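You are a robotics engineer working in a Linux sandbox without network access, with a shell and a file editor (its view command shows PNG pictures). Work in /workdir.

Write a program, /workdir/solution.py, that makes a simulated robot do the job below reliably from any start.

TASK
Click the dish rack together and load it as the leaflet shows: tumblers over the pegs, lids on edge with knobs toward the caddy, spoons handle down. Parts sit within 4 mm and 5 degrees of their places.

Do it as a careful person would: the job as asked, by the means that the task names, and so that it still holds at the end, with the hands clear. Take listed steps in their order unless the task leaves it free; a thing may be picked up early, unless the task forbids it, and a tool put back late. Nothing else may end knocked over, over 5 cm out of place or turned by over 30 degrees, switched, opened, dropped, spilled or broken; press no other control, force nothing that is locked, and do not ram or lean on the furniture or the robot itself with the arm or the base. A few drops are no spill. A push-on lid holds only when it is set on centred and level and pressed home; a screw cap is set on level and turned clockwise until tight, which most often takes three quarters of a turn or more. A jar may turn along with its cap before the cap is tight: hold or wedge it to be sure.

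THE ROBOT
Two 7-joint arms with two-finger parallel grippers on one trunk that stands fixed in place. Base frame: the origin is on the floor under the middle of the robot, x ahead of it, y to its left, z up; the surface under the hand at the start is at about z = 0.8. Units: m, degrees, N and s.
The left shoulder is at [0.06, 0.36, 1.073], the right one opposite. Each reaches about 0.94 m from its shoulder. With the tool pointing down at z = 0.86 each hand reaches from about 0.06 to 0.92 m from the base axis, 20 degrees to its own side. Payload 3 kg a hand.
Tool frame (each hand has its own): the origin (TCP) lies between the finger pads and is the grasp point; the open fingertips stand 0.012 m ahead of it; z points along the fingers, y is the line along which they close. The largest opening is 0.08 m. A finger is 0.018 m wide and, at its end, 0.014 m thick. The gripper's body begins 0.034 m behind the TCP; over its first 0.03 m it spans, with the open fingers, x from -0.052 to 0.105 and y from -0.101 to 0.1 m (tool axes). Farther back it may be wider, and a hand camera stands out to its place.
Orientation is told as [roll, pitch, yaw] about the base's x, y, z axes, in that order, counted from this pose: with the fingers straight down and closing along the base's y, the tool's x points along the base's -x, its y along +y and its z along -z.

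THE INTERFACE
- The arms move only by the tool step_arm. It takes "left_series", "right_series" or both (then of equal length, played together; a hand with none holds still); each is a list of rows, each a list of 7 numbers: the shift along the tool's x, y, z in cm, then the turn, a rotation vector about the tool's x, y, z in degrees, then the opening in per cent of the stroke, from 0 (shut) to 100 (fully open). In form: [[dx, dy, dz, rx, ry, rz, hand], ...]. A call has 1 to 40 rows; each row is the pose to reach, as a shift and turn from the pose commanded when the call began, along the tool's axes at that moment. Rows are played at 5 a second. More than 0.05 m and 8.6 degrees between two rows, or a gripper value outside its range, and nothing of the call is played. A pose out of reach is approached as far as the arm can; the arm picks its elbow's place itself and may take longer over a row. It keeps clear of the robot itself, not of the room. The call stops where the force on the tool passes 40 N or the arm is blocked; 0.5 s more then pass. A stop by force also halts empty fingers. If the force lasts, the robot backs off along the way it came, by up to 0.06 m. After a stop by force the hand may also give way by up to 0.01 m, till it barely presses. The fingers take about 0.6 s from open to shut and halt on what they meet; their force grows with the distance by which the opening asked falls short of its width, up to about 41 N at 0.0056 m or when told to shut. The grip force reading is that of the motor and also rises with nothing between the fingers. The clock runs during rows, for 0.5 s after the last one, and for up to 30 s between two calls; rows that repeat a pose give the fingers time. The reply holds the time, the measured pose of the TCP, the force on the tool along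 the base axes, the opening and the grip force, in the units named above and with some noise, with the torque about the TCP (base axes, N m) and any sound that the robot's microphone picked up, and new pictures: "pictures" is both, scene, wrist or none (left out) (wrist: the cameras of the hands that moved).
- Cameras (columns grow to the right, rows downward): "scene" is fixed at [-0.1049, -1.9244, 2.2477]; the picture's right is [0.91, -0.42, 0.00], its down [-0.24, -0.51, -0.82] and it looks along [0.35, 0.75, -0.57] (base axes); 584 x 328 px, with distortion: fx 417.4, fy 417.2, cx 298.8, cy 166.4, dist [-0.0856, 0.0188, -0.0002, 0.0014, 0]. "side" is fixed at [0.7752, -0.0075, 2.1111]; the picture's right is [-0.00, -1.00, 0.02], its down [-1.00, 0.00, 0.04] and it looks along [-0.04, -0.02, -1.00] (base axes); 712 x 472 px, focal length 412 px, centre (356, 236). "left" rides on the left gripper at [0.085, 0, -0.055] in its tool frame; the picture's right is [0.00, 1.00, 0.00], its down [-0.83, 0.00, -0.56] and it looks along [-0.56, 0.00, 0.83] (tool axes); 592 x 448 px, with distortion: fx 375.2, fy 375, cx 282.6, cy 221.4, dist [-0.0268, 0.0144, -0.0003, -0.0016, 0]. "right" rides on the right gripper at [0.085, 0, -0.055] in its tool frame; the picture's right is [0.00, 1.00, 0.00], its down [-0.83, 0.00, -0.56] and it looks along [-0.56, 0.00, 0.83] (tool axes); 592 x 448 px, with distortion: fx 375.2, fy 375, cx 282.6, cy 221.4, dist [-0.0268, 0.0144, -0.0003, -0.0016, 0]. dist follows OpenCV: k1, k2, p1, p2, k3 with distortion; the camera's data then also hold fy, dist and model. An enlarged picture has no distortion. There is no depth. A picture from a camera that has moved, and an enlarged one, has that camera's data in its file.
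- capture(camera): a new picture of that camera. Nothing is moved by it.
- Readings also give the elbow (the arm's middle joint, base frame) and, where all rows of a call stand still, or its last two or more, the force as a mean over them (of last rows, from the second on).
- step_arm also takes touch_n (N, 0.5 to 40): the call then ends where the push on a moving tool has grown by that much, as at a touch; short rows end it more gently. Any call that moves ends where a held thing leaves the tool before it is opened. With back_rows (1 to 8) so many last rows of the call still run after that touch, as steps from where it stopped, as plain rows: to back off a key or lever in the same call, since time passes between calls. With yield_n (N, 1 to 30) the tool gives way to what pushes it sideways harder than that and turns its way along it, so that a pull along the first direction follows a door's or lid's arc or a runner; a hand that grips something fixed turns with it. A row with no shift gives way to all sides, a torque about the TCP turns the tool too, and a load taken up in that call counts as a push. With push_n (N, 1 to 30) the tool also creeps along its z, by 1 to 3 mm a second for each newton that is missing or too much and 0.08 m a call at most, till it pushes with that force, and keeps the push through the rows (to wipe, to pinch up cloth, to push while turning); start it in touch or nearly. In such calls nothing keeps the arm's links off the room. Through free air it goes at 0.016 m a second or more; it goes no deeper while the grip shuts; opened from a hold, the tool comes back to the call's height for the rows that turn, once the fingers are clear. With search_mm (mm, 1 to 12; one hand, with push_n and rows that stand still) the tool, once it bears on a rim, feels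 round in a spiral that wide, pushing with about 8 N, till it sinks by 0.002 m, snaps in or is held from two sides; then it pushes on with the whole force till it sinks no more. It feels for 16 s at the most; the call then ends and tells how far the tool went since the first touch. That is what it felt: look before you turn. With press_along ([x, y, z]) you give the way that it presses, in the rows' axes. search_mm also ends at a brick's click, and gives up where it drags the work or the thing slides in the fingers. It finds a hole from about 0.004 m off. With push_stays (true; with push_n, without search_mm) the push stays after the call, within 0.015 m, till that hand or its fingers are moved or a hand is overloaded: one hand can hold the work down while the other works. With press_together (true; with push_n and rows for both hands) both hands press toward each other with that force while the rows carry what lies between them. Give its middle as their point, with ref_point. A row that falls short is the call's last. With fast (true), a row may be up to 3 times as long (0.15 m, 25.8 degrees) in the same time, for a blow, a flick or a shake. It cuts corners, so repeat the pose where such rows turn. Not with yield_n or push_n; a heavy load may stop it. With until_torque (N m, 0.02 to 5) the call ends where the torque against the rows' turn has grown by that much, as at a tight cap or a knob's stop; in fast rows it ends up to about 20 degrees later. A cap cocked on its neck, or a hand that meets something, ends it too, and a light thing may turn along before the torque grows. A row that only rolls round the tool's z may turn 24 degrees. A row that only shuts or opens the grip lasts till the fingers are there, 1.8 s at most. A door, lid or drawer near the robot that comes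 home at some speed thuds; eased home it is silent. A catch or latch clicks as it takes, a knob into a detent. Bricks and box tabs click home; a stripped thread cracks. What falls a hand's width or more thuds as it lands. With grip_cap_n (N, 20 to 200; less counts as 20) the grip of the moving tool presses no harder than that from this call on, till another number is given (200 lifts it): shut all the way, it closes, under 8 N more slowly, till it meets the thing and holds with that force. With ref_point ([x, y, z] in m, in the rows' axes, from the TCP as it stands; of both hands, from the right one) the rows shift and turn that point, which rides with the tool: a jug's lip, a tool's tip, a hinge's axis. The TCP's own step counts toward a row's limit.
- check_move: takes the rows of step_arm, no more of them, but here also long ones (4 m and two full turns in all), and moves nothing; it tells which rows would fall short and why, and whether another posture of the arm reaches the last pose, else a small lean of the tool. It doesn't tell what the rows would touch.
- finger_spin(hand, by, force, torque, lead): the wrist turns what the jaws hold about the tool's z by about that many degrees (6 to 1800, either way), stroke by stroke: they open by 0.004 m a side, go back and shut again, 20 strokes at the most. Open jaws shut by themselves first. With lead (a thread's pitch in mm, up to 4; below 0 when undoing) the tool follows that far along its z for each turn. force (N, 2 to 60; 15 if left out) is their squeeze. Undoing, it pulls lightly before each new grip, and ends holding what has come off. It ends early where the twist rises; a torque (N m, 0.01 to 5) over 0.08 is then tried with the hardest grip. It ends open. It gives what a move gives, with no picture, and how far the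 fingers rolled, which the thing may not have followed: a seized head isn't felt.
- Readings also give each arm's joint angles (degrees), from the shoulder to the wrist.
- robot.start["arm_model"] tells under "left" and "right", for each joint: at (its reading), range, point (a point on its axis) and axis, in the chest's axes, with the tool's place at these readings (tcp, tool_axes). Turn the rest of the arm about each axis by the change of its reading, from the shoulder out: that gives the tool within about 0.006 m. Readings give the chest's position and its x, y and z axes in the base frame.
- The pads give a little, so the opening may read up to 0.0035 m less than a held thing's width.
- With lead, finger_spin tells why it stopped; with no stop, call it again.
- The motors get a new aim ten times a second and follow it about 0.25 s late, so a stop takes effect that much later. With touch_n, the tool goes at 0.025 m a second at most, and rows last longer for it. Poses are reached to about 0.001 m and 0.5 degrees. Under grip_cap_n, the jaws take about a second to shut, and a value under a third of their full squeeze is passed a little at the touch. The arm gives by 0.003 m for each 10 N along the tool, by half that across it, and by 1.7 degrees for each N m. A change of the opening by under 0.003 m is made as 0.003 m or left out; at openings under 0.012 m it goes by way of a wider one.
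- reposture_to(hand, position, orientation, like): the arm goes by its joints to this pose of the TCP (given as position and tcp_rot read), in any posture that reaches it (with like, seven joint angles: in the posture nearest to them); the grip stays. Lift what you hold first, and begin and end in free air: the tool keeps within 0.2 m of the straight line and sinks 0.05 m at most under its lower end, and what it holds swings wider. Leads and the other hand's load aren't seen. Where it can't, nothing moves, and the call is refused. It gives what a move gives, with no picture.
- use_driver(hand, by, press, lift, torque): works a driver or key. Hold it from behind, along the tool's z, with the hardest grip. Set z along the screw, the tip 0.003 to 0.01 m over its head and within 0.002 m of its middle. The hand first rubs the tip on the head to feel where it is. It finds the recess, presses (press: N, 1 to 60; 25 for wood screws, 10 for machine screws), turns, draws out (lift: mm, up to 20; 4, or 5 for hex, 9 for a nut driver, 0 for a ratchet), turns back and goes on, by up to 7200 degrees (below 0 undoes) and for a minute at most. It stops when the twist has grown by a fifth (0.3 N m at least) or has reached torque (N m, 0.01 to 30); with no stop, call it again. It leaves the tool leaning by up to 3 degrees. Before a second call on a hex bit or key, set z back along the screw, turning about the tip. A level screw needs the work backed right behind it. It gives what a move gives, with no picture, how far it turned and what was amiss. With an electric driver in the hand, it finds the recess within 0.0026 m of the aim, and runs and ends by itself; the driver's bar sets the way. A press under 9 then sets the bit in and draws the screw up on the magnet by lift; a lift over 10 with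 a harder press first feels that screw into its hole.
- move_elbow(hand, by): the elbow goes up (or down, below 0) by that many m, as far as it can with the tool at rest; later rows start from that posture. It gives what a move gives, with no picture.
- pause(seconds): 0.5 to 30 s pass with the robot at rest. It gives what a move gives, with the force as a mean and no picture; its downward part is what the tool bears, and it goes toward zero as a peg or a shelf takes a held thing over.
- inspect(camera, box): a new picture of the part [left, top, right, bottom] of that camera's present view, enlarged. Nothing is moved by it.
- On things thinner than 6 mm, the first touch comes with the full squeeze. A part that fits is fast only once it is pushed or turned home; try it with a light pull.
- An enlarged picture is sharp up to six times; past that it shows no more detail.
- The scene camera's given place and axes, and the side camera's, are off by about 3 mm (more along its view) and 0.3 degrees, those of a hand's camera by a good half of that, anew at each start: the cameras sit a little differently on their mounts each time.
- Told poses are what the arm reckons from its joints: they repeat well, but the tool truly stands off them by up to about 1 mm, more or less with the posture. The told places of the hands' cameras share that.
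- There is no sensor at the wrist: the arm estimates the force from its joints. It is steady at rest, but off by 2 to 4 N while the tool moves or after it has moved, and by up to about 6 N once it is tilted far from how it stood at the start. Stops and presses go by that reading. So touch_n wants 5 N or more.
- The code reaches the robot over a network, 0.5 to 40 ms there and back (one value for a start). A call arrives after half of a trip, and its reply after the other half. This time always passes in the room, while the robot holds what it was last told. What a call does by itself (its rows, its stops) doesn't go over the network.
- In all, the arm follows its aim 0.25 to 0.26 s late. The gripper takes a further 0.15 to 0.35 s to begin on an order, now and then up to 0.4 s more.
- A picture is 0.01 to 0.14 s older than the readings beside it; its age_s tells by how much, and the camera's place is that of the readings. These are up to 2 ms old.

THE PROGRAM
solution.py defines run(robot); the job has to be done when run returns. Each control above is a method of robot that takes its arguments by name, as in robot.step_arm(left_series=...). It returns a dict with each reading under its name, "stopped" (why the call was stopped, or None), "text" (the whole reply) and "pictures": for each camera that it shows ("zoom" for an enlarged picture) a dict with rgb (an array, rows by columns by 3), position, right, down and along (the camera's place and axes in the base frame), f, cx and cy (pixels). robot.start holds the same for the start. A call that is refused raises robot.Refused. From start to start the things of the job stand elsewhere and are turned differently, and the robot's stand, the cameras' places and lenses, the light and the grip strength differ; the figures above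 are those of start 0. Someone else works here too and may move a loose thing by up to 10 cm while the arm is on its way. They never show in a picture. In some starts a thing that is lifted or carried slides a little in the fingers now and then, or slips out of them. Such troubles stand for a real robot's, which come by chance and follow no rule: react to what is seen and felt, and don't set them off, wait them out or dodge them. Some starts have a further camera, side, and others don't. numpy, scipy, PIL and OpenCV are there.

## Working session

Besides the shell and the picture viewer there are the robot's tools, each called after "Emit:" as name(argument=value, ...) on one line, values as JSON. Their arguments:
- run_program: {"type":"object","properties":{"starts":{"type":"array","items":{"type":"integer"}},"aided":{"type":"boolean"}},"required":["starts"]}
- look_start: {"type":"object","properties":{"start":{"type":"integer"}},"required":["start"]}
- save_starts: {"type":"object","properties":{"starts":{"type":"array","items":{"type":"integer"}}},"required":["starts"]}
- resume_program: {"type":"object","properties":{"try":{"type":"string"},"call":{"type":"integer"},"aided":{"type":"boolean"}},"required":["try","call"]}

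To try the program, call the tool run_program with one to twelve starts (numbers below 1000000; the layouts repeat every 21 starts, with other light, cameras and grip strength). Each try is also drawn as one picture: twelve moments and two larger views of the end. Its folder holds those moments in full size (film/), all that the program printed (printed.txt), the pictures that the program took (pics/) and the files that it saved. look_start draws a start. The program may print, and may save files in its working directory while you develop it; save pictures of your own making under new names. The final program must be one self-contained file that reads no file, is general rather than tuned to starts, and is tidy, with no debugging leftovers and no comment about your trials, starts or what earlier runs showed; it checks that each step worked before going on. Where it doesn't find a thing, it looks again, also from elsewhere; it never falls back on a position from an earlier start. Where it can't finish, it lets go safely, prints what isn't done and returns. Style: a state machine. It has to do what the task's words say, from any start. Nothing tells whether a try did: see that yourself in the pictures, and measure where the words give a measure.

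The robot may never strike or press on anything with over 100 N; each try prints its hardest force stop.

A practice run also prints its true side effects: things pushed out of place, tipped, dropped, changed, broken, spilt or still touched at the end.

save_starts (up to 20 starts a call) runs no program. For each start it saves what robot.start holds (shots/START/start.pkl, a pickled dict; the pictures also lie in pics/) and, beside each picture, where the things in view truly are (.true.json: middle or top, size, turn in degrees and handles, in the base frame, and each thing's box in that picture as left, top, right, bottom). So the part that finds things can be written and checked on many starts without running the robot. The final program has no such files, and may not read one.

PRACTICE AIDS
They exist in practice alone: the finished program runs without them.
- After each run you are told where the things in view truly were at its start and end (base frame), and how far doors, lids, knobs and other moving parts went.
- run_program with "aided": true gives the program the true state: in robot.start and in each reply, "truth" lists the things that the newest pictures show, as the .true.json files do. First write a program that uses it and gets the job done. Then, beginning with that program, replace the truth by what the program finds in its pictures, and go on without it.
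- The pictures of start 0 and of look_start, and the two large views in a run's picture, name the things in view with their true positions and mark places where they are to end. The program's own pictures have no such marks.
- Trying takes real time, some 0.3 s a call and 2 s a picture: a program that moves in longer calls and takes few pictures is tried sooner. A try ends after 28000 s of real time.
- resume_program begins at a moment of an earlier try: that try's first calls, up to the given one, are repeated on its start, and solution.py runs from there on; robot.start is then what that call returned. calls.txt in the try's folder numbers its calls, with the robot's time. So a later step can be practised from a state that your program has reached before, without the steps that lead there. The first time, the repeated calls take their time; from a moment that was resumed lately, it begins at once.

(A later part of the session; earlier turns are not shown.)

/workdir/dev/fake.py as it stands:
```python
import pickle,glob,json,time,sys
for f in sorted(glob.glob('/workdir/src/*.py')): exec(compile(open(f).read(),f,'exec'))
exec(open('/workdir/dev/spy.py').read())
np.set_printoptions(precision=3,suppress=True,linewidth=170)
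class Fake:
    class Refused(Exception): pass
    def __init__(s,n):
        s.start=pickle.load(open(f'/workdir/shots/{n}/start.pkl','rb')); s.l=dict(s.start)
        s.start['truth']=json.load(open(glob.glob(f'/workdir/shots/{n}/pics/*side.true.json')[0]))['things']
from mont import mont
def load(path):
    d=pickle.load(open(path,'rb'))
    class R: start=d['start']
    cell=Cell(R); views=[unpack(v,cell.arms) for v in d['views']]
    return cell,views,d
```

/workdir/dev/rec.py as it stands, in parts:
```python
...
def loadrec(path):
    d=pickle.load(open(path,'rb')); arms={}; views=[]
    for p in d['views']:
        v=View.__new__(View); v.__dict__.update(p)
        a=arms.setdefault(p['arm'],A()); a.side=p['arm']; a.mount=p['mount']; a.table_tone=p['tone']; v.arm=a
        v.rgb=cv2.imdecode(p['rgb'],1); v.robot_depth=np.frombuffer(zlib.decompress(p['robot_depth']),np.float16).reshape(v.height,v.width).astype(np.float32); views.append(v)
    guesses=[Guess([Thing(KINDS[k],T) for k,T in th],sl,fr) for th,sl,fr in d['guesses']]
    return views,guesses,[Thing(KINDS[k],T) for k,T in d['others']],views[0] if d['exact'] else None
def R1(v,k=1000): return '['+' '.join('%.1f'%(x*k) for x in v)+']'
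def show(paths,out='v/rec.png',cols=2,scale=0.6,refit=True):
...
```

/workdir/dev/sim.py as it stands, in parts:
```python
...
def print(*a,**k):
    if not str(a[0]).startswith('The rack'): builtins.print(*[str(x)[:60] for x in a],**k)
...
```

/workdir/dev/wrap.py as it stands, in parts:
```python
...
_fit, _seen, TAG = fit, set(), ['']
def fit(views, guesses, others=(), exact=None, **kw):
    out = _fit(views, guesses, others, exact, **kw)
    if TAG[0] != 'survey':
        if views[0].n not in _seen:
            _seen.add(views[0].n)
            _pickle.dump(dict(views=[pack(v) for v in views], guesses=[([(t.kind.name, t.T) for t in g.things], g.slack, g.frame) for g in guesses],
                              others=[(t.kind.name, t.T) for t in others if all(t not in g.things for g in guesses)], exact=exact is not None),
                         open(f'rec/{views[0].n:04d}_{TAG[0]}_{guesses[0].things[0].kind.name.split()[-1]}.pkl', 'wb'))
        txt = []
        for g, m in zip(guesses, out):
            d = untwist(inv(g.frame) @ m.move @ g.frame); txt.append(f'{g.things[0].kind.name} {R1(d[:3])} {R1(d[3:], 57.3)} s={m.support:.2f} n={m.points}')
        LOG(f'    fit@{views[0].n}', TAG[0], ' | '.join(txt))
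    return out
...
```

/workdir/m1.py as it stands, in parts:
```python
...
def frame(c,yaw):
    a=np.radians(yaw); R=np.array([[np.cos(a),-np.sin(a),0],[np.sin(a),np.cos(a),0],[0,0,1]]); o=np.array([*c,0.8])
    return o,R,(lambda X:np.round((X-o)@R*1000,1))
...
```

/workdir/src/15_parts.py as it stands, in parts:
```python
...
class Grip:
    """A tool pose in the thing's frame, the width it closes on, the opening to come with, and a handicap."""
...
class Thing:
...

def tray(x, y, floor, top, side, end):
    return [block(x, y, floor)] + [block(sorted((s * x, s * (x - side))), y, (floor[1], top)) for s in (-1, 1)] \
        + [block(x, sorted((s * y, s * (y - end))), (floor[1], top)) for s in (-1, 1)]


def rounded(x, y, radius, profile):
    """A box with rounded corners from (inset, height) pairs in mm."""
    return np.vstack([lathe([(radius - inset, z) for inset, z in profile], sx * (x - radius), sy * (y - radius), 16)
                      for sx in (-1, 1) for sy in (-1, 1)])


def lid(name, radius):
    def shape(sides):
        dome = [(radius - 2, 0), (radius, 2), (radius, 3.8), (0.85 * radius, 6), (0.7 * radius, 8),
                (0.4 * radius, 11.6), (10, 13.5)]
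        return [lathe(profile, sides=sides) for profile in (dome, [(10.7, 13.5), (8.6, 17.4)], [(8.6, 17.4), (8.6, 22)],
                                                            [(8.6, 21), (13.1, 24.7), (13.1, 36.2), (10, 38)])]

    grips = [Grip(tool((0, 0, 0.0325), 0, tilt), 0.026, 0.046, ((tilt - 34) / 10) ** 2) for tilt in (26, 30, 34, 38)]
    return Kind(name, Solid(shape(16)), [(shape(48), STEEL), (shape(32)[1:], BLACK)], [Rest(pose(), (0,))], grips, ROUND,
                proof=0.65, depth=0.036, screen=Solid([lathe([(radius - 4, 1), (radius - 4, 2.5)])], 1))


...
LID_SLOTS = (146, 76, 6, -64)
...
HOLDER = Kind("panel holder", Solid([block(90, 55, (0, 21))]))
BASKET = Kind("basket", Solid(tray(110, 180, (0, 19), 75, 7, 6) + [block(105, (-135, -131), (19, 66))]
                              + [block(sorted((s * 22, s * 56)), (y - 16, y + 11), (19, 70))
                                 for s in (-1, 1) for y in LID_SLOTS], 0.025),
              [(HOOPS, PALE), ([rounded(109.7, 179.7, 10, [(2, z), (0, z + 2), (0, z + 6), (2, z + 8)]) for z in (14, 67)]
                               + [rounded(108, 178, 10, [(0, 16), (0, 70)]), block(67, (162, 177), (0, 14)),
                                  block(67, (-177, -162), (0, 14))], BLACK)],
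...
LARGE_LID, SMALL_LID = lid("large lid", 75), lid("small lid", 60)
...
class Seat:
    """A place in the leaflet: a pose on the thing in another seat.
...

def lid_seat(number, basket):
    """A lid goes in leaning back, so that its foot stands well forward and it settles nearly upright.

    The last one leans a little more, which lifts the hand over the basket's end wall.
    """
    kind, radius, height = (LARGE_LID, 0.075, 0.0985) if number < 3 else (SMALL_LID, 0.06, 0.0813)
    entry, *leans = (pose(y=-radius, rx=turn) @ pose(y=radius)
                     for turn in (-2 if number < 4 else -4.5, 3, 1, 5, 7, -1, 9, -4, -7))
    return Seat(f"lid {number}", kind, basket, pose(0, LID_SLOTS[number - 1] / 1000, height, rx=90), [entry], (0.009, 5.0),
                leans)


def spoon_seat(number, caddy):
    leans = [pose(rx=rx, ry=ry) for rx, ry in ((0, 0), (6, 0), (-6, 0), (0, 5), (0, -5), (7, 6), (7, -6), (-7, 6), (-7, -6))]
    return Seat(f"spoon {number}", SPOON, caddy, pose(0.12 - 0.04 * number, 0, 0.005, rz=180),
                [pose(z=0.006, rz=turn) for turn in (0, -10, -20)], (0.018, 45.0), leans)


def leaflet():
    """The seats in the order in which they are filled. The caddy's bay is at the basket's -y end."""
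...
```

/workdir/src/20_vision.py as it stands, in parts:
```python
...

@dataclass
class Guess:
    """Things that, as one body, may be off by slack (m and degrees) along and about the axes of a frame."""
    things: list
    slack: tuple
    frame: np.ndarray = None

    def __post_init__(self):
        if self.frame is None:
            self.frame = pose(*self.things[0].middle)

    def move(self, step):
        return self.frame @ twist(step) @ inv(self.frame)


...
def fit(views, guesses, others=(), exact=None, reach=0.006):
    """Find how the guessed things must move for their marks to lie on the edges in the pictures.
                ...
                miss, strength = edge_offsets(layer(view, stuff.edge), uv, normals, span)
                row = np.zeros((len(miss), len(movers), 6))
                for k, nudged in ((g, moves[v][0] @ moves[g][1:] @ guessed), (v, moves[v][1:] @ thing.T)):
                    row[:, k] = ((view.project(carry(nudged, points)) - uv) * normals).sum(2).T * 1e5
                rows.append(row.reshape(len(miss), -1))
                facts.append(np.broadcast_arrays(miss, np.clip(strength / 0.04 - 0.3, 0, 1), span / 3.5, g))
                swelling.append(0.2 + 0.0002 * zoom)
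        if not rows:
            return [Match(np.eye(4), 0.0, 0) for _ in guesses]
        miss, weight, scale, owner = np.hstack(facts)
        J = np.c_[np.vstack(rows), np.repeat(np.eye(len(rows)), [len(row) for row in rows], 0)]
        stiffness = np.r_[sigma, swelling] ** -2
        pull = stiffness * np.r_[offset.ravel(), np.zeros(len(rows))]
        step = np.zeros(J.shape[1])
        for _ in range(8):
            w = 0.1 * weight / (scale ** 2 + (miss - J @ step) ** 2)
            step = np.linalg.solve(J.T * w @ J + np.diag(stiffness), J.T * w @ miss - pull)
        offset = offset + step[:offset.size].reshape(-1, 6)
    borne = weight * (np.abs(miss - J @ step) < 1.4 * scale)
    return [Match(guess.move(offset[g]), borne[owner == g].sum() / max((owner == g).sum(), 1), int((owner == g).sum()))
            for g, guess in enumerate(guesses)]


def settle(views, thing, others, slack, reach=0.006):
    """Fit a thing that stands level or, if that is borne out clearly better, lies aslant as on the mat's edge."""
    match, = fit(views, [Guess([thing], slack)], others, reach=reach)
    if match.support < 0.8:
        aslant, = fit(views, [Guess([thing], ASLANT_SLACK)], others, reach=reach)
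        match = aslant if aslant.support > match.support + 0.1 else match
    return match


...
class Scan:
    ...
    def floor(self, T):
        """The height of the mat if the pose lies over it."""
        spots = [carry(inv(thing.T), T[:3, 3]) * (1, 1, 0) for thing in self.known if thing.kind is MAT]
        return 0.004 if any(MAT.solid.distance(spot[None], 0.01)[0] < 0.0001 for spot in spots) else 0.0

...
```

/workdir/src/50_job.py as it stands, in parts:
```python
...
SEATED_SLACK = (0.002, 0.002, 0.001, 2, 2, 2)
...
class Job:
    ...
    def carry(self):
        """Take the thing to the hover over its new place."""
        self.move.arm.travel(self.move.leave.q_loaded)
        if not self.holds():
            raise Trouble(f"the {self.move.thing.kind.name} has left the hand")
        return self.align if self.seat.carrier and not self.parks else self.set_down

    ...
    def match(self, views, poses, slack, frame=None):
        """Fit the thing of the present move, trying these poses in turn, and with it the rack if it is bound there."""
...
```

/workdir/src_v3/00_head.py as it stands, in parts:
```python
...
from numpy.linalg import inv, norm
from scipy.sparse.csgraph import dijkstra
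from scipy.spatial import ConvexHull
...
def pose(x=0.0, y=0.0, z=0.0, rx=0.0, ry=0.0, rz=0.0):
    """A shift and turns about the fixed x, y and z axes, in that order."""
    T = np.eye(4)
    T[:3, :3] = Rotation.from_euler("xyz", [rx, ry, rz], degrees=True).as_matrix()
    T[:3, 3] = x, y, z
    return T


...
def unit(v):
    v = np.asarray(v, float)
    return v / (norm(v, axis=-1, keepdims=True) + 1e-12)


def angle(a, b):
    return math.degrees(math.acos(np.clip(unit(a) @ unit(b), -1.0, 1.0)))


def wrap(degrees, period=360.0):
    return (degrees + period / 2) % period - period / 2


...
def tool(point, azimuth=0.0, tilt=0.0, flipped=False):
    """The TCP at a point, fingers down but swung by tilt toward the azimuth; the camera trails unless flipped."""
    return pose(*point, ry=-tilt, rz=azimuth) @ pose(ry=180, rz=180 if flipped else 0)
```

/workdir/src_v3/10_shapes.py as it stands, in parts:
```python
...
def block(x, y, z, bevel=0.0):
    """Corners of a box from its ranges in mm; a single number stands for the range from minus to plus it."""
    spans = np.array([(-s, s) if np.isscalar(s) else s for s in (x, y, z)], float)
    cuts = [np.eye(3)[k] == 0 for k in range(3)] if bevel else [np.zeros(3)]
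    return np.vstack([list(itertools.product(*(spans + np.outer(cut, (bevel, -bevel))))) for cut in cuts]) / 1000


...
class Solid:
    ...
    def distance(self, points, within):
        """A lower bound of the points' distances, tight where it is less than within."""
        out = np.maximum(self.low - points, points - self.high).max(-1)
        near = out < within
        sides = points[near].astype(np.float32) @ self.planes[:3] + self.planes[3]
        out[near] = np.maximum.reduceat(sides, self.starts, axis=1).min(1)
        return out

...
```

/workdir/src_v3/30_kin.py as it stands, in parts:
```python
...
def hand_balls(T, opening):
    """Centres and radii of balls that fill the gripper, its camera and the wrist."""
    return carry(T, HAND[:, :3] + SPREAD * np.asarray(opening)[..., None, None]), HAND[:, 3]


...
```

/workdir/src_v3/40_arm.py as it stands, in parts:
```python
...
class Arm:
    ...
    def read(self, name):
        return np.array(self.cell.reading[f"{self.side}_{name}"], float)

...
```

View /workdir/v/a.png

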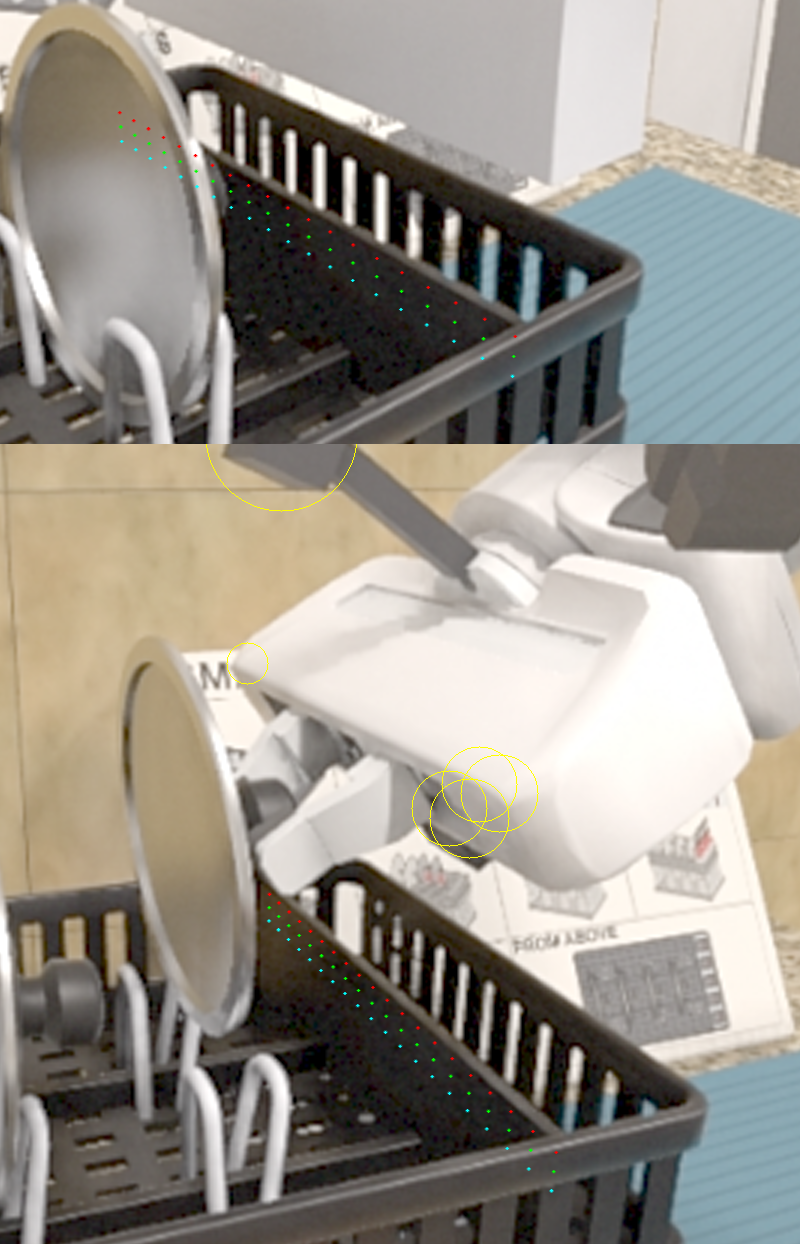

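```bash
cd /workdir && sed -i 's/block(105, (-135, -131), (19, 66))/block(105, (-135, -131), (19, 69))/' src/15_parts.py && cat > /tmp/a.py <<'E'
exec(open('/workdir/dev/rec.py').read())
B=pose(0.7613,-0.1126,0.9415)
def gap(solid,T,c,r): 
    d=solid.distance(carry(inv(T),c),0.06)-r; k=d.argmin(); return round(d[k]*1000,1),k
T=pose(0.7614,-0.2043,1.0246,0.9,56.8,-89.6)@pose(ry=180)
c,r=hand_balls(T,0.026); print(gap(BASKET.solid,B,c,r), carry(inv(B),c[64:68])*1000)
for back in (0,0.003,0.005):
  for z in (0.0325,0.030):
    for tilt in (22,26,30,34,38):
        G=tool((0,0,z),0,tilt)@pose(z=-back)
        c,r=hand_balls(G,0.046)
        out=[back,z,tilt,'own',gap(SMALL_LID.solid,np.eye(4),c,r)[0],'table',round((c[:,2]-r).min()*1000,1)]
        for b in (1,2,4.5):
            T=B@pose(0,-0.064,0.0813,rx=90)@pose(y=-0.051,z=0.001,rx=-b)@pose(y=0.05)
            out.append((b,max(gap(BASKET.solid,B,*hand_balls(T@pose(rz=a)@G,0.046)) for a in range(0,360,15))))
        print(*out)
E
python /tmp/a.py | sed 's/np.float64//g; s/np.int64//g; s/[()]//g'; ls v | head -80
```

```text
-1.2, 65 [[  -6.289 -159.586   79.69 ]
 [  -6.418 -170.464   86.808]
 [   5.71  -159.66    79.793]
 [   5.582 -170.538   86.911]]
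0 0.0325 22 own 8.4 table 19.5 1, -13.8, 65 2, -13.1, 65 4.5, -10.8, 65
0 0.0325 26 own 8.4 table 19.5 1, -11.9, 65 2, -10.0, 65 4.5, -5.3, 65
0 0.0325 30 own 8.3 table 19.4 1, -6.4, 65 2, -4.5, 65 4.5, -0.5, 64
0 0.0325 34 own 8.4 table 12.6 1, -3.6, 64 2, -2.7, 64 4.5, -0.4, 64
0 0.0325 38 own 8.5 table 4.7 1, -3.5, 64 2, -1.9, 64 4.5, 2.4, 64
0 0.03 22 own 6.0 table 17.0 1, -11.3, 65 2, -10.6, 65 4.5, -8.7, 65
0 0.03 26 own 5.9 table 17.0 1, -11.9, 67 2, -10.1, 65 4.5, -5.5, 65
0 0.03 30 own 5.9 table 16.9 1, -6.4, 65 2, -4.6, 65 4.5, 0.1, 65
0 0.03 34 own 5.9 table 10.1 1, -1.1, 64 2, -0.2, 64 4.5, 2.1, 64
0 0.03 38 own 6.0 table 2.2 1, -1.0, 64 2, -0.1, 64 4.5, 2.4, 64
0.003 0.0325 22 own 10.1 table 22.3 1, -15.4, 67 2, -14.3, 65 4.5, -9.4, 65
0.003 0.0325 26 own 10.0 table 22.2 1, -10.5, 65 2, -8.6, 65 4.5, -3.7, 65
0.003 0.0325 30 own 9.9 table 22.0 1, -5.9, 64 2, -5.1, 64 4.5, -2.9, 64
0.003 0.0325 34 own 9.9 table 15.0 1, -6.1, 66 2, -4.9, 64 4.5, -0.5, 64
0.003 0.0325 38 own 9.8 table 7.0 1, -1.7, 64 2, 0.0, 64 4.5, 4.4, 64
0.003 0.03 22 own 8.8 table 19.8 1, -14.1, 67 2, -13.4, 67 4.5, -9.6, 65
0.003 0.03 26 own 8.6 table 19.7 1, -10.6, 65 2, -8.7, 65 4.5, -3.9, 65
0.003 0.03 30 own 8.5 table 19.5 1, -4.9, 65 2, -3.0, 65 4.5, -0.4, 64
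0.003 0.03 34 own 8.4 table 12.5 1, -3.6, 64 2, -2.7, 64 4.5, -0.3, 64
0.003 0.03 38 own 8.3 table 4.5 1, -1.8, 64 2, -0.0, 64 4.5, 4.2, 64
0.005 0.0325 22 own 9.9 table 24.1 1, -13.6, 67 2, -13.4, 65 4.5, -8.5, 65
0.005 0.0325 26 own 9.9 table 23.9 1, -9.6, 65 2, -7.6, 65 4.5, -4.5, 64
0.005 0.0325 30 own 9.8 table 23.8 1, -7.7, 66 2, -6.8, 64 4.5, -4.3, 64
0.005 0.0325 34 own 9.7 table 16.7 1, -5.5, 64 2, -3.7, 64 4.5, 0.7, 64
0.005 0.0325 38 own 9.8 table 8.6 1, -0.5, 64 2, 1.3, 64 4.5, 5.7, 64
0.005 0.03 22 own 9.9 table 21.6 1, -15.5, 65 2, -13.5, 65 4.5, -8.7, 65
0.005 0.03 26 own 9.9 table 21.4 1, -9.7, 65 2, -7.7, 65 4.5, -2.9, 65
0.005 0.03 30 own 9.8 table 21.3 1, -5.2, 64 2, -4.3, 64 4.5, -2.1, 64
0.005 0.03 34 own 9.7 table 14.2 1, -5.2, 66 2, -3.8, 64 4.5, 0.5, 64
0.005 0.03 38 own 9.8 table 6.1 1, -0.5, 64 2, 1.2, 64 4.5, 5.5, 64
a.png
b.png
c.png
d.png
l60_0.jpg
l60_1.jpg
l75_0.jpg
l75_1.jpg
o7.png
rec.png
s0.png
sides.png
sv.png
top.png
```

```bash
cd /workdir && cat > /tmp/a.py <<'E'
exec(open('/workdir/dev/rec.py').read())
B=pose(0.7613,-0.1126,0.9415)
def gap(solid,T,c,r): 
    d=solid.distance(carry(inv(T),c),0.06)-r; k=d.argmin(); return round(d[k]*1000,1),k
for up in (0.003,0.005):
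  for z in (0.030,0.0285):
    for tilt in (30,33,35,37):
        G=tool((-up,0,z),0,tilt)
        c,r=hand_balls(G,0.046)
        out=[up,z,tilt,'own',gap(SMALL_LID.solid,np.eye(4),c,r)[0],'table',round((c[:,2]-r).min()*1000,1)]
        for b in (1,2,3):
            T=B@pose(0,-0.064,0.0813,rx=90)@pose(y=-0.051,z=0.0015,rx=-b)@pose(y=0.05)
            out.append((b,max(gap(BASKET.solid,B,*hand_balls(T@pose(rz=a)@G,0.046)) for a in range(0,360,15))))
        print(*out)
E
python /tmp/a.py | sed 's/np.float64//g; s/np.int64//g; s/[()]//g'
```

```text
0.003 0.03 30 own 6.0 table 16.9 1, -3.4, 65 2, -1.6, 65 3, 0.3, 65
0.003 0.03 33 own 6.0 table 12.0 1, -1.5, 64 2, -0.6, 64 3, 0.3, 64
0.003 0.03 35 own 6.0 table 8.1 1, -1.6, 64 2, -0.6, 64 3, 0.3, 64
0.003 0.03 37 own 6.0 table 4.1 1, -1.5, 64 2, -0.2, 64 3, 1.5, 64
0.003 0.0285 30 own 4.5 table 15.4 1, -3.5, 65 2, -1.6, 65 3, 0.2, 65
0.003 0.0285 33 own 4.5 table 10.5 1, -0.0, 64 2, 0.9, 64 3, 1.8, 64
0.003 0.0285 35 own 4.5 table 6.6 1, -0.1, 64 2, 0.9, 64 3, 1.8, 64
0.003 0.0285 37 own 4.6 table 2.6 1, -0.0, 64 2, 1.0, 64 3, 2.0, 64
0.005 0.03 30 own 6.1 table 16.9 1, -1.4, 65 2, -0.4, 64 3, 0.5, 64
0.005 0.03 33 own 6.1 table 12.0 1, -1.5, 64 2, -0.6, 64 3, 0.4, 64
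0.005 0.03 35 own 6.1 table 8.1 1, -1.5, 64 2, -0.5, 64 3, 1.1, 64
0.005 0.03 37 own 6.1 table 4.1 1, 0.2, 64 2, 1.8, 64 3, 3.5, 64
0.005 0.0285 30 own 4.6 table 15.4 1, -1.5, 65 2, 0.4, 65 3, 2.0, 64
0.005 0.0285 33 own 4.6 table 10.5 1, -0.0, 64 2, 0.9, 64 3, 1.9, 64
0.005 0.0285 35 own 4.6 table 6.6 1, -0.0, 64 2, 0.9, 64 3, 2.0, 64
0.005 0.0285 37 own 4.6 table 2.6 1, 0.1, 64 2, 1.8, 64 3, 3.4, 64
```

```bash
cd /workdir && cat > /tmp/sub.py <<'E'
def sub(path, a, b):
    s=open(path).read(); assert s.count(a)==1, (path,s.count(a),a); open(path,'w').write(s.replace(a,b))
def between(path, a, b, new):
    s=open(path).read(); i=s.index(a); j=s.index(b,i); open(path,'w').write(s[:i]+new+s[j:])
H,S,P,V,K,A,J=['/workdir/src/'+x for x in ('00_head.py','10_shapes.py','15_parts.py','20_vision.py','30_kin.py','40_arm.py','50_job.py')]
E
cp /tmp/sub.py dev/sub.py && python - <<'E'
exec(open('/workdir/dev/sub.py').read())
between(P,'def tray(','def rounded','''def tray(x, y, floor, top, side, end):
    """A floor and four walls, of which side and end are the thicknesses."""
    walls = [(sorted((s * x, s * (x - side))), y) for s in (-1, 1)] + [(x, sorted((s * y, s * (y - end)))) for s in (-1, 1)]
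    return [block(x, y, floor)] + [block(*wall, (floor[0], top), min(side, end) / 4) for wall in walls]


''')
sub(P,'''    grips = [Grip(tool((0, 0, 0.0325), 0, tilt), 0.026, 0.046, ((tilt - 34) / 10) ** 2) for tilt in (26, 30, 34, 38)]''',
'''    grips = [Grip(tool((-0.004, 0, 0.029), 0, tilt), 0.026, 0.046, ((tilt - 34) / 10) ** 2) for tilt in (26, 30, 33, 35)]''')
between(P,'def lid_seat(','def spoon_seat','''def lid_seat(number, basket):
    """A lid stands on two rails. It is set down with its foot well forward, so that it settles nearly upright."""
    kind, height = (LARGE_LID, 0.0985) if number < 3 else (SMALL_LID, 0.0813)
    foot = height - 0.031
    entry = pose(0, -foot - 0.001, 0.0013, rx=-1.5) @ pose(y=foot)
    leans = [pose(0, -foot, ahead, rx=turn) @ pose(y=foot) for ahead, turn in ((0, 3), (-0.005, 10), (0.001, -7))]
    return Seat(f"lid {number}", kind, basket, pose(0, LID_SLOTS[number - 1] / 1000, height, rx=90), [entry],
                (0.014, 14.0), leans)


''')
E
cat > /tmp/a.py <<'E'
exec(open('/workdir/dev/rec.py').read())
B=pose(0.7613,-0.1126,0.9415)
def gap(solid,T,c,r): 
    d=solid.distance(carry(inv(T),c),0.06)-r; k=d.argmin(); return round(d[k]*1000,1),k
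seats=leaflet(); s=seats[13]; print(s.name)
for g in SMALL_LID.grips:
    T=B@s.offset@s.entries[0]
    print(max(gap(BASKET.solid,B,*hand_balls(T@pose(rz=a)@g.T,0.046)) for a in range(0,360,15)))
for s in seats[10:14:3]:
    for l in s.leans: print(s.name,R1(carry(s.offset@l,s.kind.solid.middle)))
# checks with the new leans
for p in sorted(glob.glob('runs/02[56]*/rec/*check_lid*')):
    views,gs,others,exact=loadrec(p)
    if len(gs)<2: continue
    th=gs[0].things[0]; bk=gs[1].things[0]
    y=carry(inv(bk.T),th.T[:3,3])[1]*1000; seat=seats[10+int(np.argmin(np.abs(np.array(LID_SLOTS)-y)))]
    res=[]
    for l in seat.leans:
        T=bk.T@seat.offset@l; t=Thing(th.kind,T)
        m=fit(views,[Guess([t],SEATED_SLACK,pose(*t.foot)),gs[1]],others,exact)[0]
        res.append('%.2f/%.1f'%(m.support,angle((m.move@T)[:3,2],(0,0,1))))
    tr=[x['tilt'] for x in views[0].truth if 'lid' in x['name'] and norm(np.array(x['centre'])-th.middle)<0.03]
    print(p[5:16],seat.name,res,tr)
E
python /tmp/a.py | sed 's/np.float64//g; s/np.int64//g; s/[()]//g'
```

```text
lid 4
-6.0, 65
-1.5, 65
2.6, 65
4.6, 0
lid 1 [0.0 123.5 97.4]
lid 1 [0.0 120.6 94.2]
lid 1 [0.0 134.4 100.3]
lid 4 [0.0 -85.6 80.2]
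lid 4 [0.0 -86.4 77.2]
lid 4 [0.0 -77.7 83.2]
025_start0/ lid 1 ['0.19/93.2', '0.14/99.8', '0.64/83.2'] [82]
025_start0/ lid 2 ['0.52/93.2', '0.24/99.6', '0.19/82.4'] [93]
025_start0/ lid 3 ['0.43/93.8', '0.30/98.1', '0.17/82.5'] [93]
025_start0/ lid 4 ['0.38/95.1', '0.33/97.8', '0.19/84.4'] [93]
026_start1/ lid 1 ['0.61/92.6', '0.32/98.8', '0.24/82.8'] [92]
026_start1/ lid 2 ['0.48/93.0', '0.33/101.3', '0.21/82.7'] [93]
026_start10 lid 1 ['0.69/92.7', '0.44/99.6', '0.28/82.7'] [93]
026_start10 lid 2 ['0.51/92.8', '0.35/98.3', '0.22/82.3'] [93]
026_start10 lid 3 ['0.32/92.7', '0.45/99.6', '0.15/83.6'] [100]
026_start14 lid 1 ['0.61/93.3', '0.35/99.0', '0.25/82.1'] [93]
026_start14 lid 2 ['0.53/92.7', '0.39/98.9', '0.20/82.0'] [93]
026_start14 lid 3 ['0.35/93.1', '0.41/99.7', '0.14/83.0'] [100]
026_start2/ lid 1 ['0.58/93.8', '0.40/99.0', '0.26/83.1'] [93]
026_start2/ lid 2 ['0.54/92.7', '0.27/99.0', '0.21/82.1'] [93]
026_start2/ lid 3 ['0.33/92.8', '0.43/99.7', '0.16/82.3'] [100]
026_start4/ lid 1 ['0.61/93.7', '0.53/100.0', '0.27/82.6'] [92]
026_start4/ lid 2 ['0.54/93.3', '0.40/98.5', '0.26/81.6'] [93]
026_start4/ lid 3 ['0.43/94.4', '0.24/99.7', '0.10/82.2'] [94]
026_start4/ lid 4 ['0.41/94.7', '0.34/99.5', '0.11/82.8'] [95]
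026_start6/ lid 1 ['0.69/92.6', '0.54/99.2', '0.25/82.2'] [92]
026_start6/ lid 2 ['0.50/93.3', '0.28/99.2', '0.22/81.9'] [91]
026_start6/ lid 3 ['0.32/93.1', '0.44/99.5', '0.18/82.8'] [100]
```

```bash
cd /workdir && cat > dev/sup.py <<'E'
import re,sys,glob,collections,numpy as np
best=collections.defaultdict(dict)
for f in sorted(x for r in sys.argv[1:] for x in glob.glob(f'/workdir/runs/{r}*/log.txt')):
    for l in open(f):
        m=re.match(r'\s+fit@(\d+) (\w+) ([a-z ]+) \[.*?s=([\d.]+) n=(\d+)(?: \| ([a-z ]+) \[.*s=([\d.]+) n=(\d+))?',l)
        if m and m[2]!='survey':
            k=(f.split('/')[-2],m[1]); e=(float(m[4]),float(m[7] or 9),int(m[5]))
            best[m[2],m[3]][k]=max(best[m[2],m[3]].get(k,(0,)),e)
for key,d in sorted(best.items()):
    s=sorted((v[0],k) for k,v in d.items()); r=sorted(v[1] for v in d.values())
    print(f'{key[0]:9}{key[1]:10} n={len(s):3} med={np.median([x for x,_ in s]):.2f} low',' '.join(f'{x:.2f}({k[0][9:]}@{k[1]})' for x,k in s[:4]),'| rack',r[:3] if r[0]<9 else '', 'pts',min(v[2] for v in d.values()))
E
python dev/sup.py 025 026
```

```text
align    basket     n= 14 med=0.84 low 0.70(1@377) 0.73(10@291) 0.73(10@294) 0.75(1@380) | rack [0.75, 0.76, 0.81] pts 1255
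align    caddy      n= 14 med=0.76 low 0.69(4@467) 0.71(4@451) 0.72(4@459) 0.75(4@462) | rack [0.63, 0.65, 0.65] pts 448
align    large lid  n= 28 med=0.67 low 0.61(1@429) 0.63(4@322) 0.63(4@349) 0.64(1@405) | rack [0.57, 0.6, 0.6] pts 582
align    panel      n= 28 med=0.90 low 0.83(2@90) 0.85(0@142) 0.86(1@100) 0.86(10@94) | rack [0.86, 0.88, 0.89] pts 432
align    small lid  n= 30 med=0.67 low 0.53(6@612) 0.55(10@480) 0.59(0@449) 0.59(10@486) | rack [0.64, 0.65, 0.66] pts 299
align    spoon      n= 10 med=0.94 low 0.90(0@709) 0.93(0@619) 0.93(0@706) 0.94(0@593) | rack [0.83, 0.84, 0.85] pts 337
align    tumbler    n= 86 med=0.74 low 0.53(10@127) 0.54(10@130) 0.59(10@256) 0.59(14@124) | rack [0.55, 0.65, 0.69] pts 255
approach base       n= 14 med=0.94 low 0.75(0@34) 0.80(1@33) 0.80(6@33) 0.81(0@32) | rack  pts 342
approach basket     n= 18 med=0.93 low 0.77(6@308) 0.81(6@306) 0.87(14@267) 0.88(1@369) | rack  pts 683
approach caddy      n=  8 med=1.00 low 0.99(0@505) 0.99(4@432) 1.00(0@485) 1.00(0@487) | rack  pts 292
approach large lid  n= 30 med=0.83 low 0.51(10@305) 0.57(10@307) 0.68(14@321) 0.69(0@413) | rack  pts 182
approach panel      n= 31 med=0.82 low 0.33(6@51) 0.41(6@94) 0.62(6@92) 0.64(6@125) | rack  pts 285
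approach small lid  n= 49 med=0.66 low 0.23(6@427) 0.25(14@374) 0.26(1@605) 0.26(1@686) | rack  pts 223
approach spoon      n= 14 med=0.86 low 0.05(0@653) 0.82(0@529) 0.82(0@555) 0.82(0@606) | rack  pts 237
approach tumbler    n= 88 med=0.75 low 0.03(1@196) 0.35(10@119) 0.44(1@240) 0.44(4@115) | rack  pts 198
check    base       n=  7 med=0.98 low 0.95(1@51) 0.97(6@48) 0.98(0@46) 0.98(4@45) | rack  pts 439
check    basket     n=  9 med=0.87 low 0.80(0@336) 0.80(10@301) 0.84(1@387) 0.87(14@287) | rack [0.75, 0.83, 0.88] pts 870
check    caddy      n=  4 med=1.00 low 0.77(0@524) 1.00(0@499) 1.00(4@426) 1.00(4@501) | rack [0.68, 9.0, 9.0] pts 241
check    large lid  n= 14 med=0.55 low 0.14(0@360) 0.19(0@431) 0.48(1@439) 0.51(10@353) | rack [0.56, 0.63, 0.65] pts 408
check    panel      n= 14 med=0.78 low 0.72(1@117) 0.73(10@113) 0.74(2@75) 0.75(14@110) | rack [0.83, 0.86, 0.88] pts 352
check    small lid  n=  8 med=0.42 low 0.30(0@456) 0.35(0@481) 0.36(14@367) 0.40(4@408) | rack [0.74, 0.75, 0.76] pts 354
check    spoon      n=  6 med=0.78 low 0.31(0@575) 0.76(0@626) 0.77(0@550) 0.78(0@716) | rack [0.34, 0.35, 0.45] pts 120
check    tumbler    n= 42 med=0.70 low 0.56(14@134) 0.58(1@336) 0.63(4@133) 0.63(4@235) | rack [0.72, 0.74, 0.76] pts 254
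set_down base       n=  7 med=0.92 low 0.71(1@45) 0.77(6@42) 0.92(10@41) 0.92(14@39) | rack  pts 92
set_down basket     n=  2 med=0.92 low 0.87(4@274) 0.96(6@316) | rack  pts 617
set_down caddy      n=  3 med=1.00 low 0.72(4@495) 1.00(0@493) 1.00(4@420) | rack  pts 286
set_down spoon      n=  1 med=0.81 low 0.81(0@640) | rack  pts 191
```

```bash
cd /workdir && cat > /tmp/a.py <<'E'
exec(open('/workdir/dev/rec.py').read())
g=lambda r,n: glob.glob(f'runs/{r}/rec/{n:04d}_*')[0]
show([g('026_start6',94),g('026_start10',119),g('026_start1',240),g('026_start10',305),g('025_start0',575)],cols=3,scale=0.5)
E
python /tmp/a.py
```

```text
(no output)
```

View /workdir/v/rec.png

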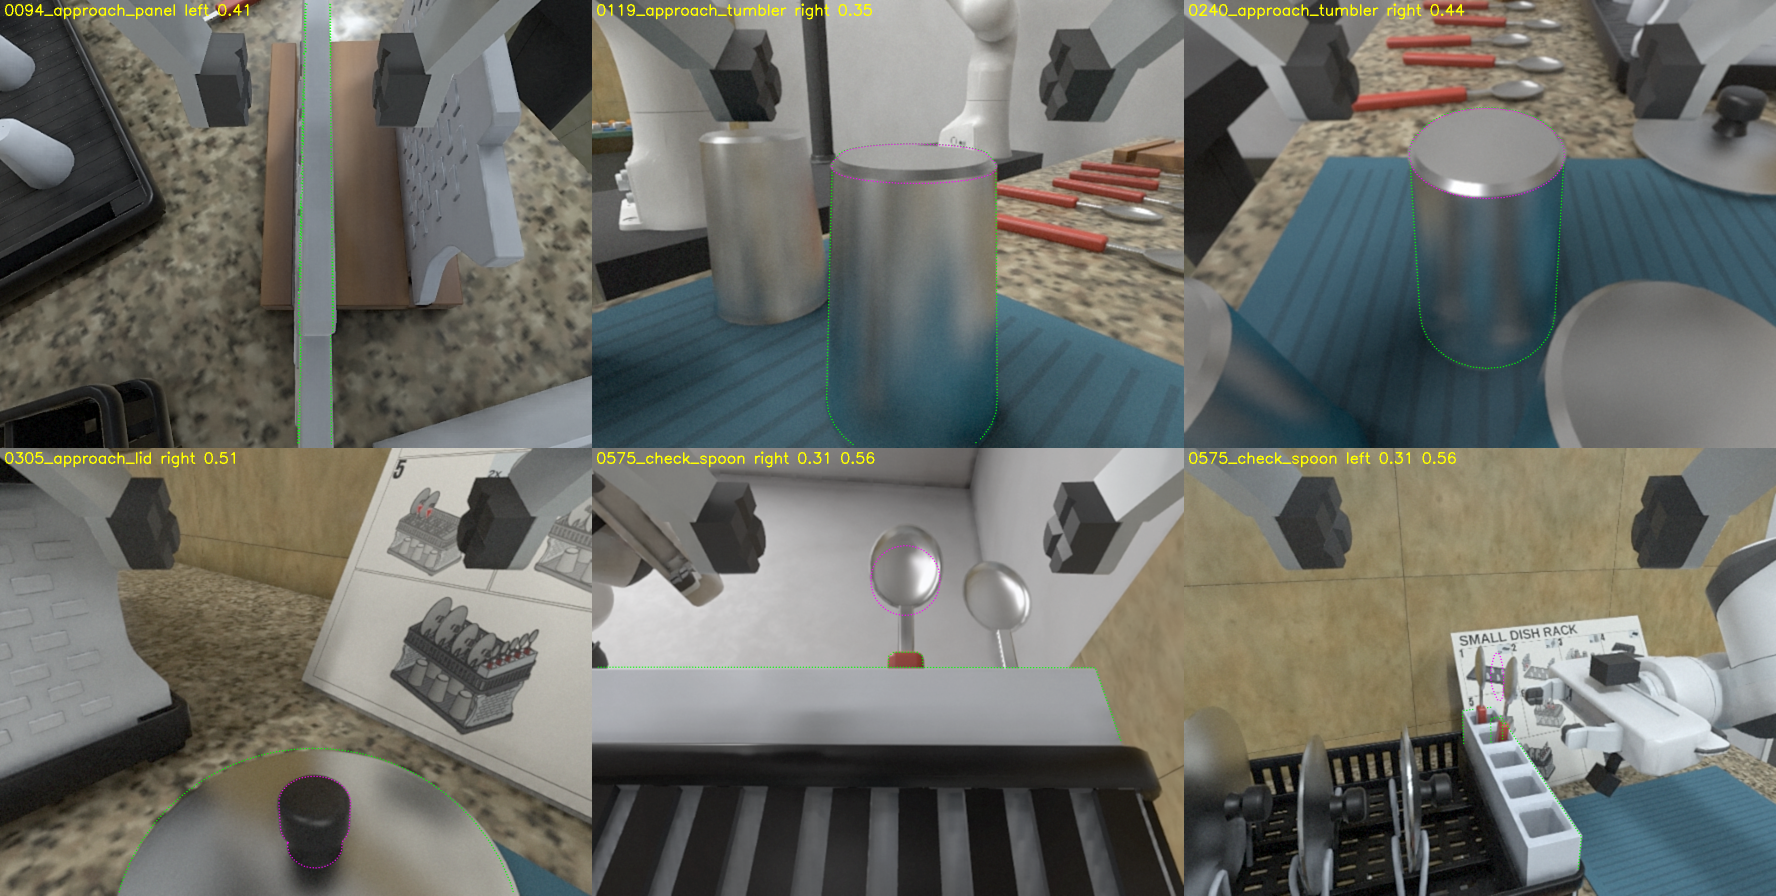

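```bash
cd /workdir && cat > /tmp/a.py <<'E'
exec(open('/workdir/dev/rec.py').read())
import collections
for name in ('panel','tumbler','lid'):
  res=[]; wrong=[]
  ps=sorted(glob.glob(f'runs/02[56]*/rec/*approach_{name}*'))
  for p in ps[::1 if name=='panel' else 3]:
    views,gs,others,exact=loadrec(p); th=gs[0].things[0]
    res.append((round(settle(views,th,others,gs[0].slack).support,2),p[9:16]+p[-25:].split('/')[-1][:4]))
    for d in (0.025,-0.05):
        t=Thing(th.kind,th.T@pose(x=d))
        m=settle(views,t,others,gs[0].slack); wrong.append(round(m.support,2))
  print(name,sorted(res)[:8]); print('  wrong',sorted(wrong)[::-1][:20],np.median(wrong))
E
python /tmp/a.py | sed 's/np.float64//g; s/np.int64//g; s/[()]//g'
```

```text
panel [0.33, 'start6/0051', 0.64, 'start6/0125', 0.66, 'start100086', 0.7, 'start0/0052', 0.7, 'start4/0048', 0.71, 'start6/0123', 0.74, 'start6/0094', 0.76, 'start140048']
  wrong [0.9, 0.85, 0.83, 0.83, 0.82, 0.82, 0.81, 0.8, 0.79, 0.79, 0.76, 0.76, 0.76, 0.73, 0.72, 0.7, 0.7, 0.7, 0.69, 0.69] 0.635
tumbler [0.49, 'start0/0192', 0.54, 'start1/0238', 0.62, 'start1/0121', 0.66, 'start0/0268', 0.67, 'start0/0241', 0.67, 'start1/0316', 0.68, 'start6/0256', 0.71, 'start100220']
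  wrong [0.21, 0.21, 0.19, 0.19, 0.16, 0.14, 0.14, 0.13, 0.12, 0.12, 0.12, 0.11, 0.11, 0.1, 0.1, 0.1, 0.1, 0.1, 0.1, 0.1] 0.08
lid [0.44, 'start2/0367', 0.64, 'start1/0446', 0.64, 'start1/0566', 0.64, 'start1/0686', 0.65, 'start100360', 0.69, 'start140676', 0.73, 'start6/0585', 0.75, 'start0/0463']
  wrong [0.39, 0.36, 0.27, 0.25, 0.24, 0.23, 0.2, 0.2, 0.18, 0.17, 0.17, 0.16, 0.16, 0.16, 0.16, 0.14, 0.13, 0.13, 0.13, 0.12] 0.07500000000000001
```

```bash
cd /workdir && python - <<'E'
exec(open('/workdir/dev/sub.py').read())
between(V,'@dataclass\nclass Match','def fit(','''@dataclass
class Match:
    """The move that fits and the share of the contour that the pictures bear out.

    Weakest is that share among the stretches of contour that fix the least certain level direction.
    """
    move: np.ndarray
    support: float = 0.0
    weakest: float = 0.0


''')
sub(V,'return [Match(np.eye(4), 0.0, 0) for _ in guesses]','return [Match(np.eye(4)) for _ in guesses]')
between(V,'    return [Match(guess.move(offset[g])','def settle','''    matches = []
    for g, guess in enumerate(guesses):
        level = unit(J[owner == g, 6 * g:6 * g + 3]) @ guess.frame[:2, :3].T
        shares = eigvalsh(level.T * borne[owner == g] @ level, level.T @ level + np.eye(2))
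        matches.append(Match(guess.move(offset[g]), borne[owner == g].sum() / max(len(level), 1), shares[0]))
    return matches


''')
sub(H,'from scipy.sparse','from scipy.linalg import eigvalsh\nfrom scipy.sparse')
sub('/workdir/dev/wrap.py','n={m.points}','n={int(100*m.weakest)}')
E
cat > /tmp/a.py <<'E'
exec(open('/workdir/dev/rec.py').read())
import collections
for name,k in (('panel',1),('tumbler',3),('lid',4),('spoon',2),('bas',3),('caddy',2)):
  res=[]; wrong=[]
  ps=sorted(glob.glob(f'runs/02[56]*/rec/*approach_{name}*'))
  for p in ps[::k]:
    views,gs,others,exact=loadrec(p); th=gs[0].things[0]
    res.append((round(settle(views,th,others,gs[0].slack).weakest,2),p[9:16]+p[-25:].split('/')[-1][:4]))
    for d in (0.025,-0.05):
        t=Thing(th.kind,th.T@(pose(z=d) if name=='spoon' else pose(y=d) if name=='bas' else pose(x=d)))
        m=settle(views,t,others,gs[0].slack); wrong.append(round(m.weakest,2))
  print(name,sorted(res)[:8]); print('  wrong',sorted(wrong)[::-1][:12],np.median(wrong))
E
python /tmp/a.py | sed 's/np.float64//g; s/np.int64//g; s/[()]//g'
```

```text
panel [0.0, 'start2/0050', 0.0, 'start6/0051', 0.08, 'start6/0125', 0.1, 'start6/0123', 0.2, 'start4/0050', 0.28, 'start140050', 0.44, 'start1/0091', 0.47, 'start100053']
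  wrong [0.65, 0.6, 0.48, 0.44, 0.36, 0.31, 0.27, 0.24, 0.21, 0.19, 0.18, 0.15] 0.005
tumbler [0.26, 'start0/0192', 0.43, 'start1/0121', 0.43, 'start1/0238', 0.48, 'start1/0316', 0.55, 'start6/0256', 0.56, 'start4/0215', 0.58, 'start0/0241', 0.58, 'start100220']
  wrong [0.14, 0.14, 0.13, 0.13, 0.1, 0.09, 0.09, 0.08, 0.08, 0.08, 0.07, 0.07] 0.04
lid [0.57, 'start140321', 0.68, 'start1/0564', 0.68, 'start100305', 0.69, 'start1/0642', 0.7, 'start1/0483', 0.71, 'start140676', 0.71, 'start6/0476', 0.72, 'start140374']
  wrong [0.15, 0.13, 0.12, 0.12, 0.11, 0.11, 0.09, 0.08, 0.06, 0.06, 0.06, 0.05] 0.03
spoon [0.35, 'start0/0529', 0.4, 'start0/0606', 0.46, 'start0/0580', 0.5, 'start0/0555', 0.54, 'start0/0651', 0.54, 'start0/0696', 0.68, 'start0/0631']
  wrong [0.16, 0.13, 0.12, 0.11, 0.1, 0.08, 0.08, 0.07, 0.07, 0.07, 0.05, 0.05] 0.07500000000000001
bas [0.67, 'start140269', 0.69, 'start6/0033', 0.73, 'start0/0032', 0.82, 'start6/0325', 0.84, 'start1/0367', 0.85, 'start2/0266', 0.88, 'start0/0318', 0.92, 'start100033']
  wrong [0.18, 0.17, 0.17, 0.17, 0.16, 0.15, 0.15, 0.14, 0.13, 0.12, 0.12, 0.1] 0.11
caddy [0.91, 'start0/0485', 0.91, 'start4/0412', 0.97, 'start0/0503', 0.98, 'start4/0430']
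  wrong [0.41, 0.11, 0.04, 0.04, 0.02, 0.0, 0.0, 0.0] 0.03
```

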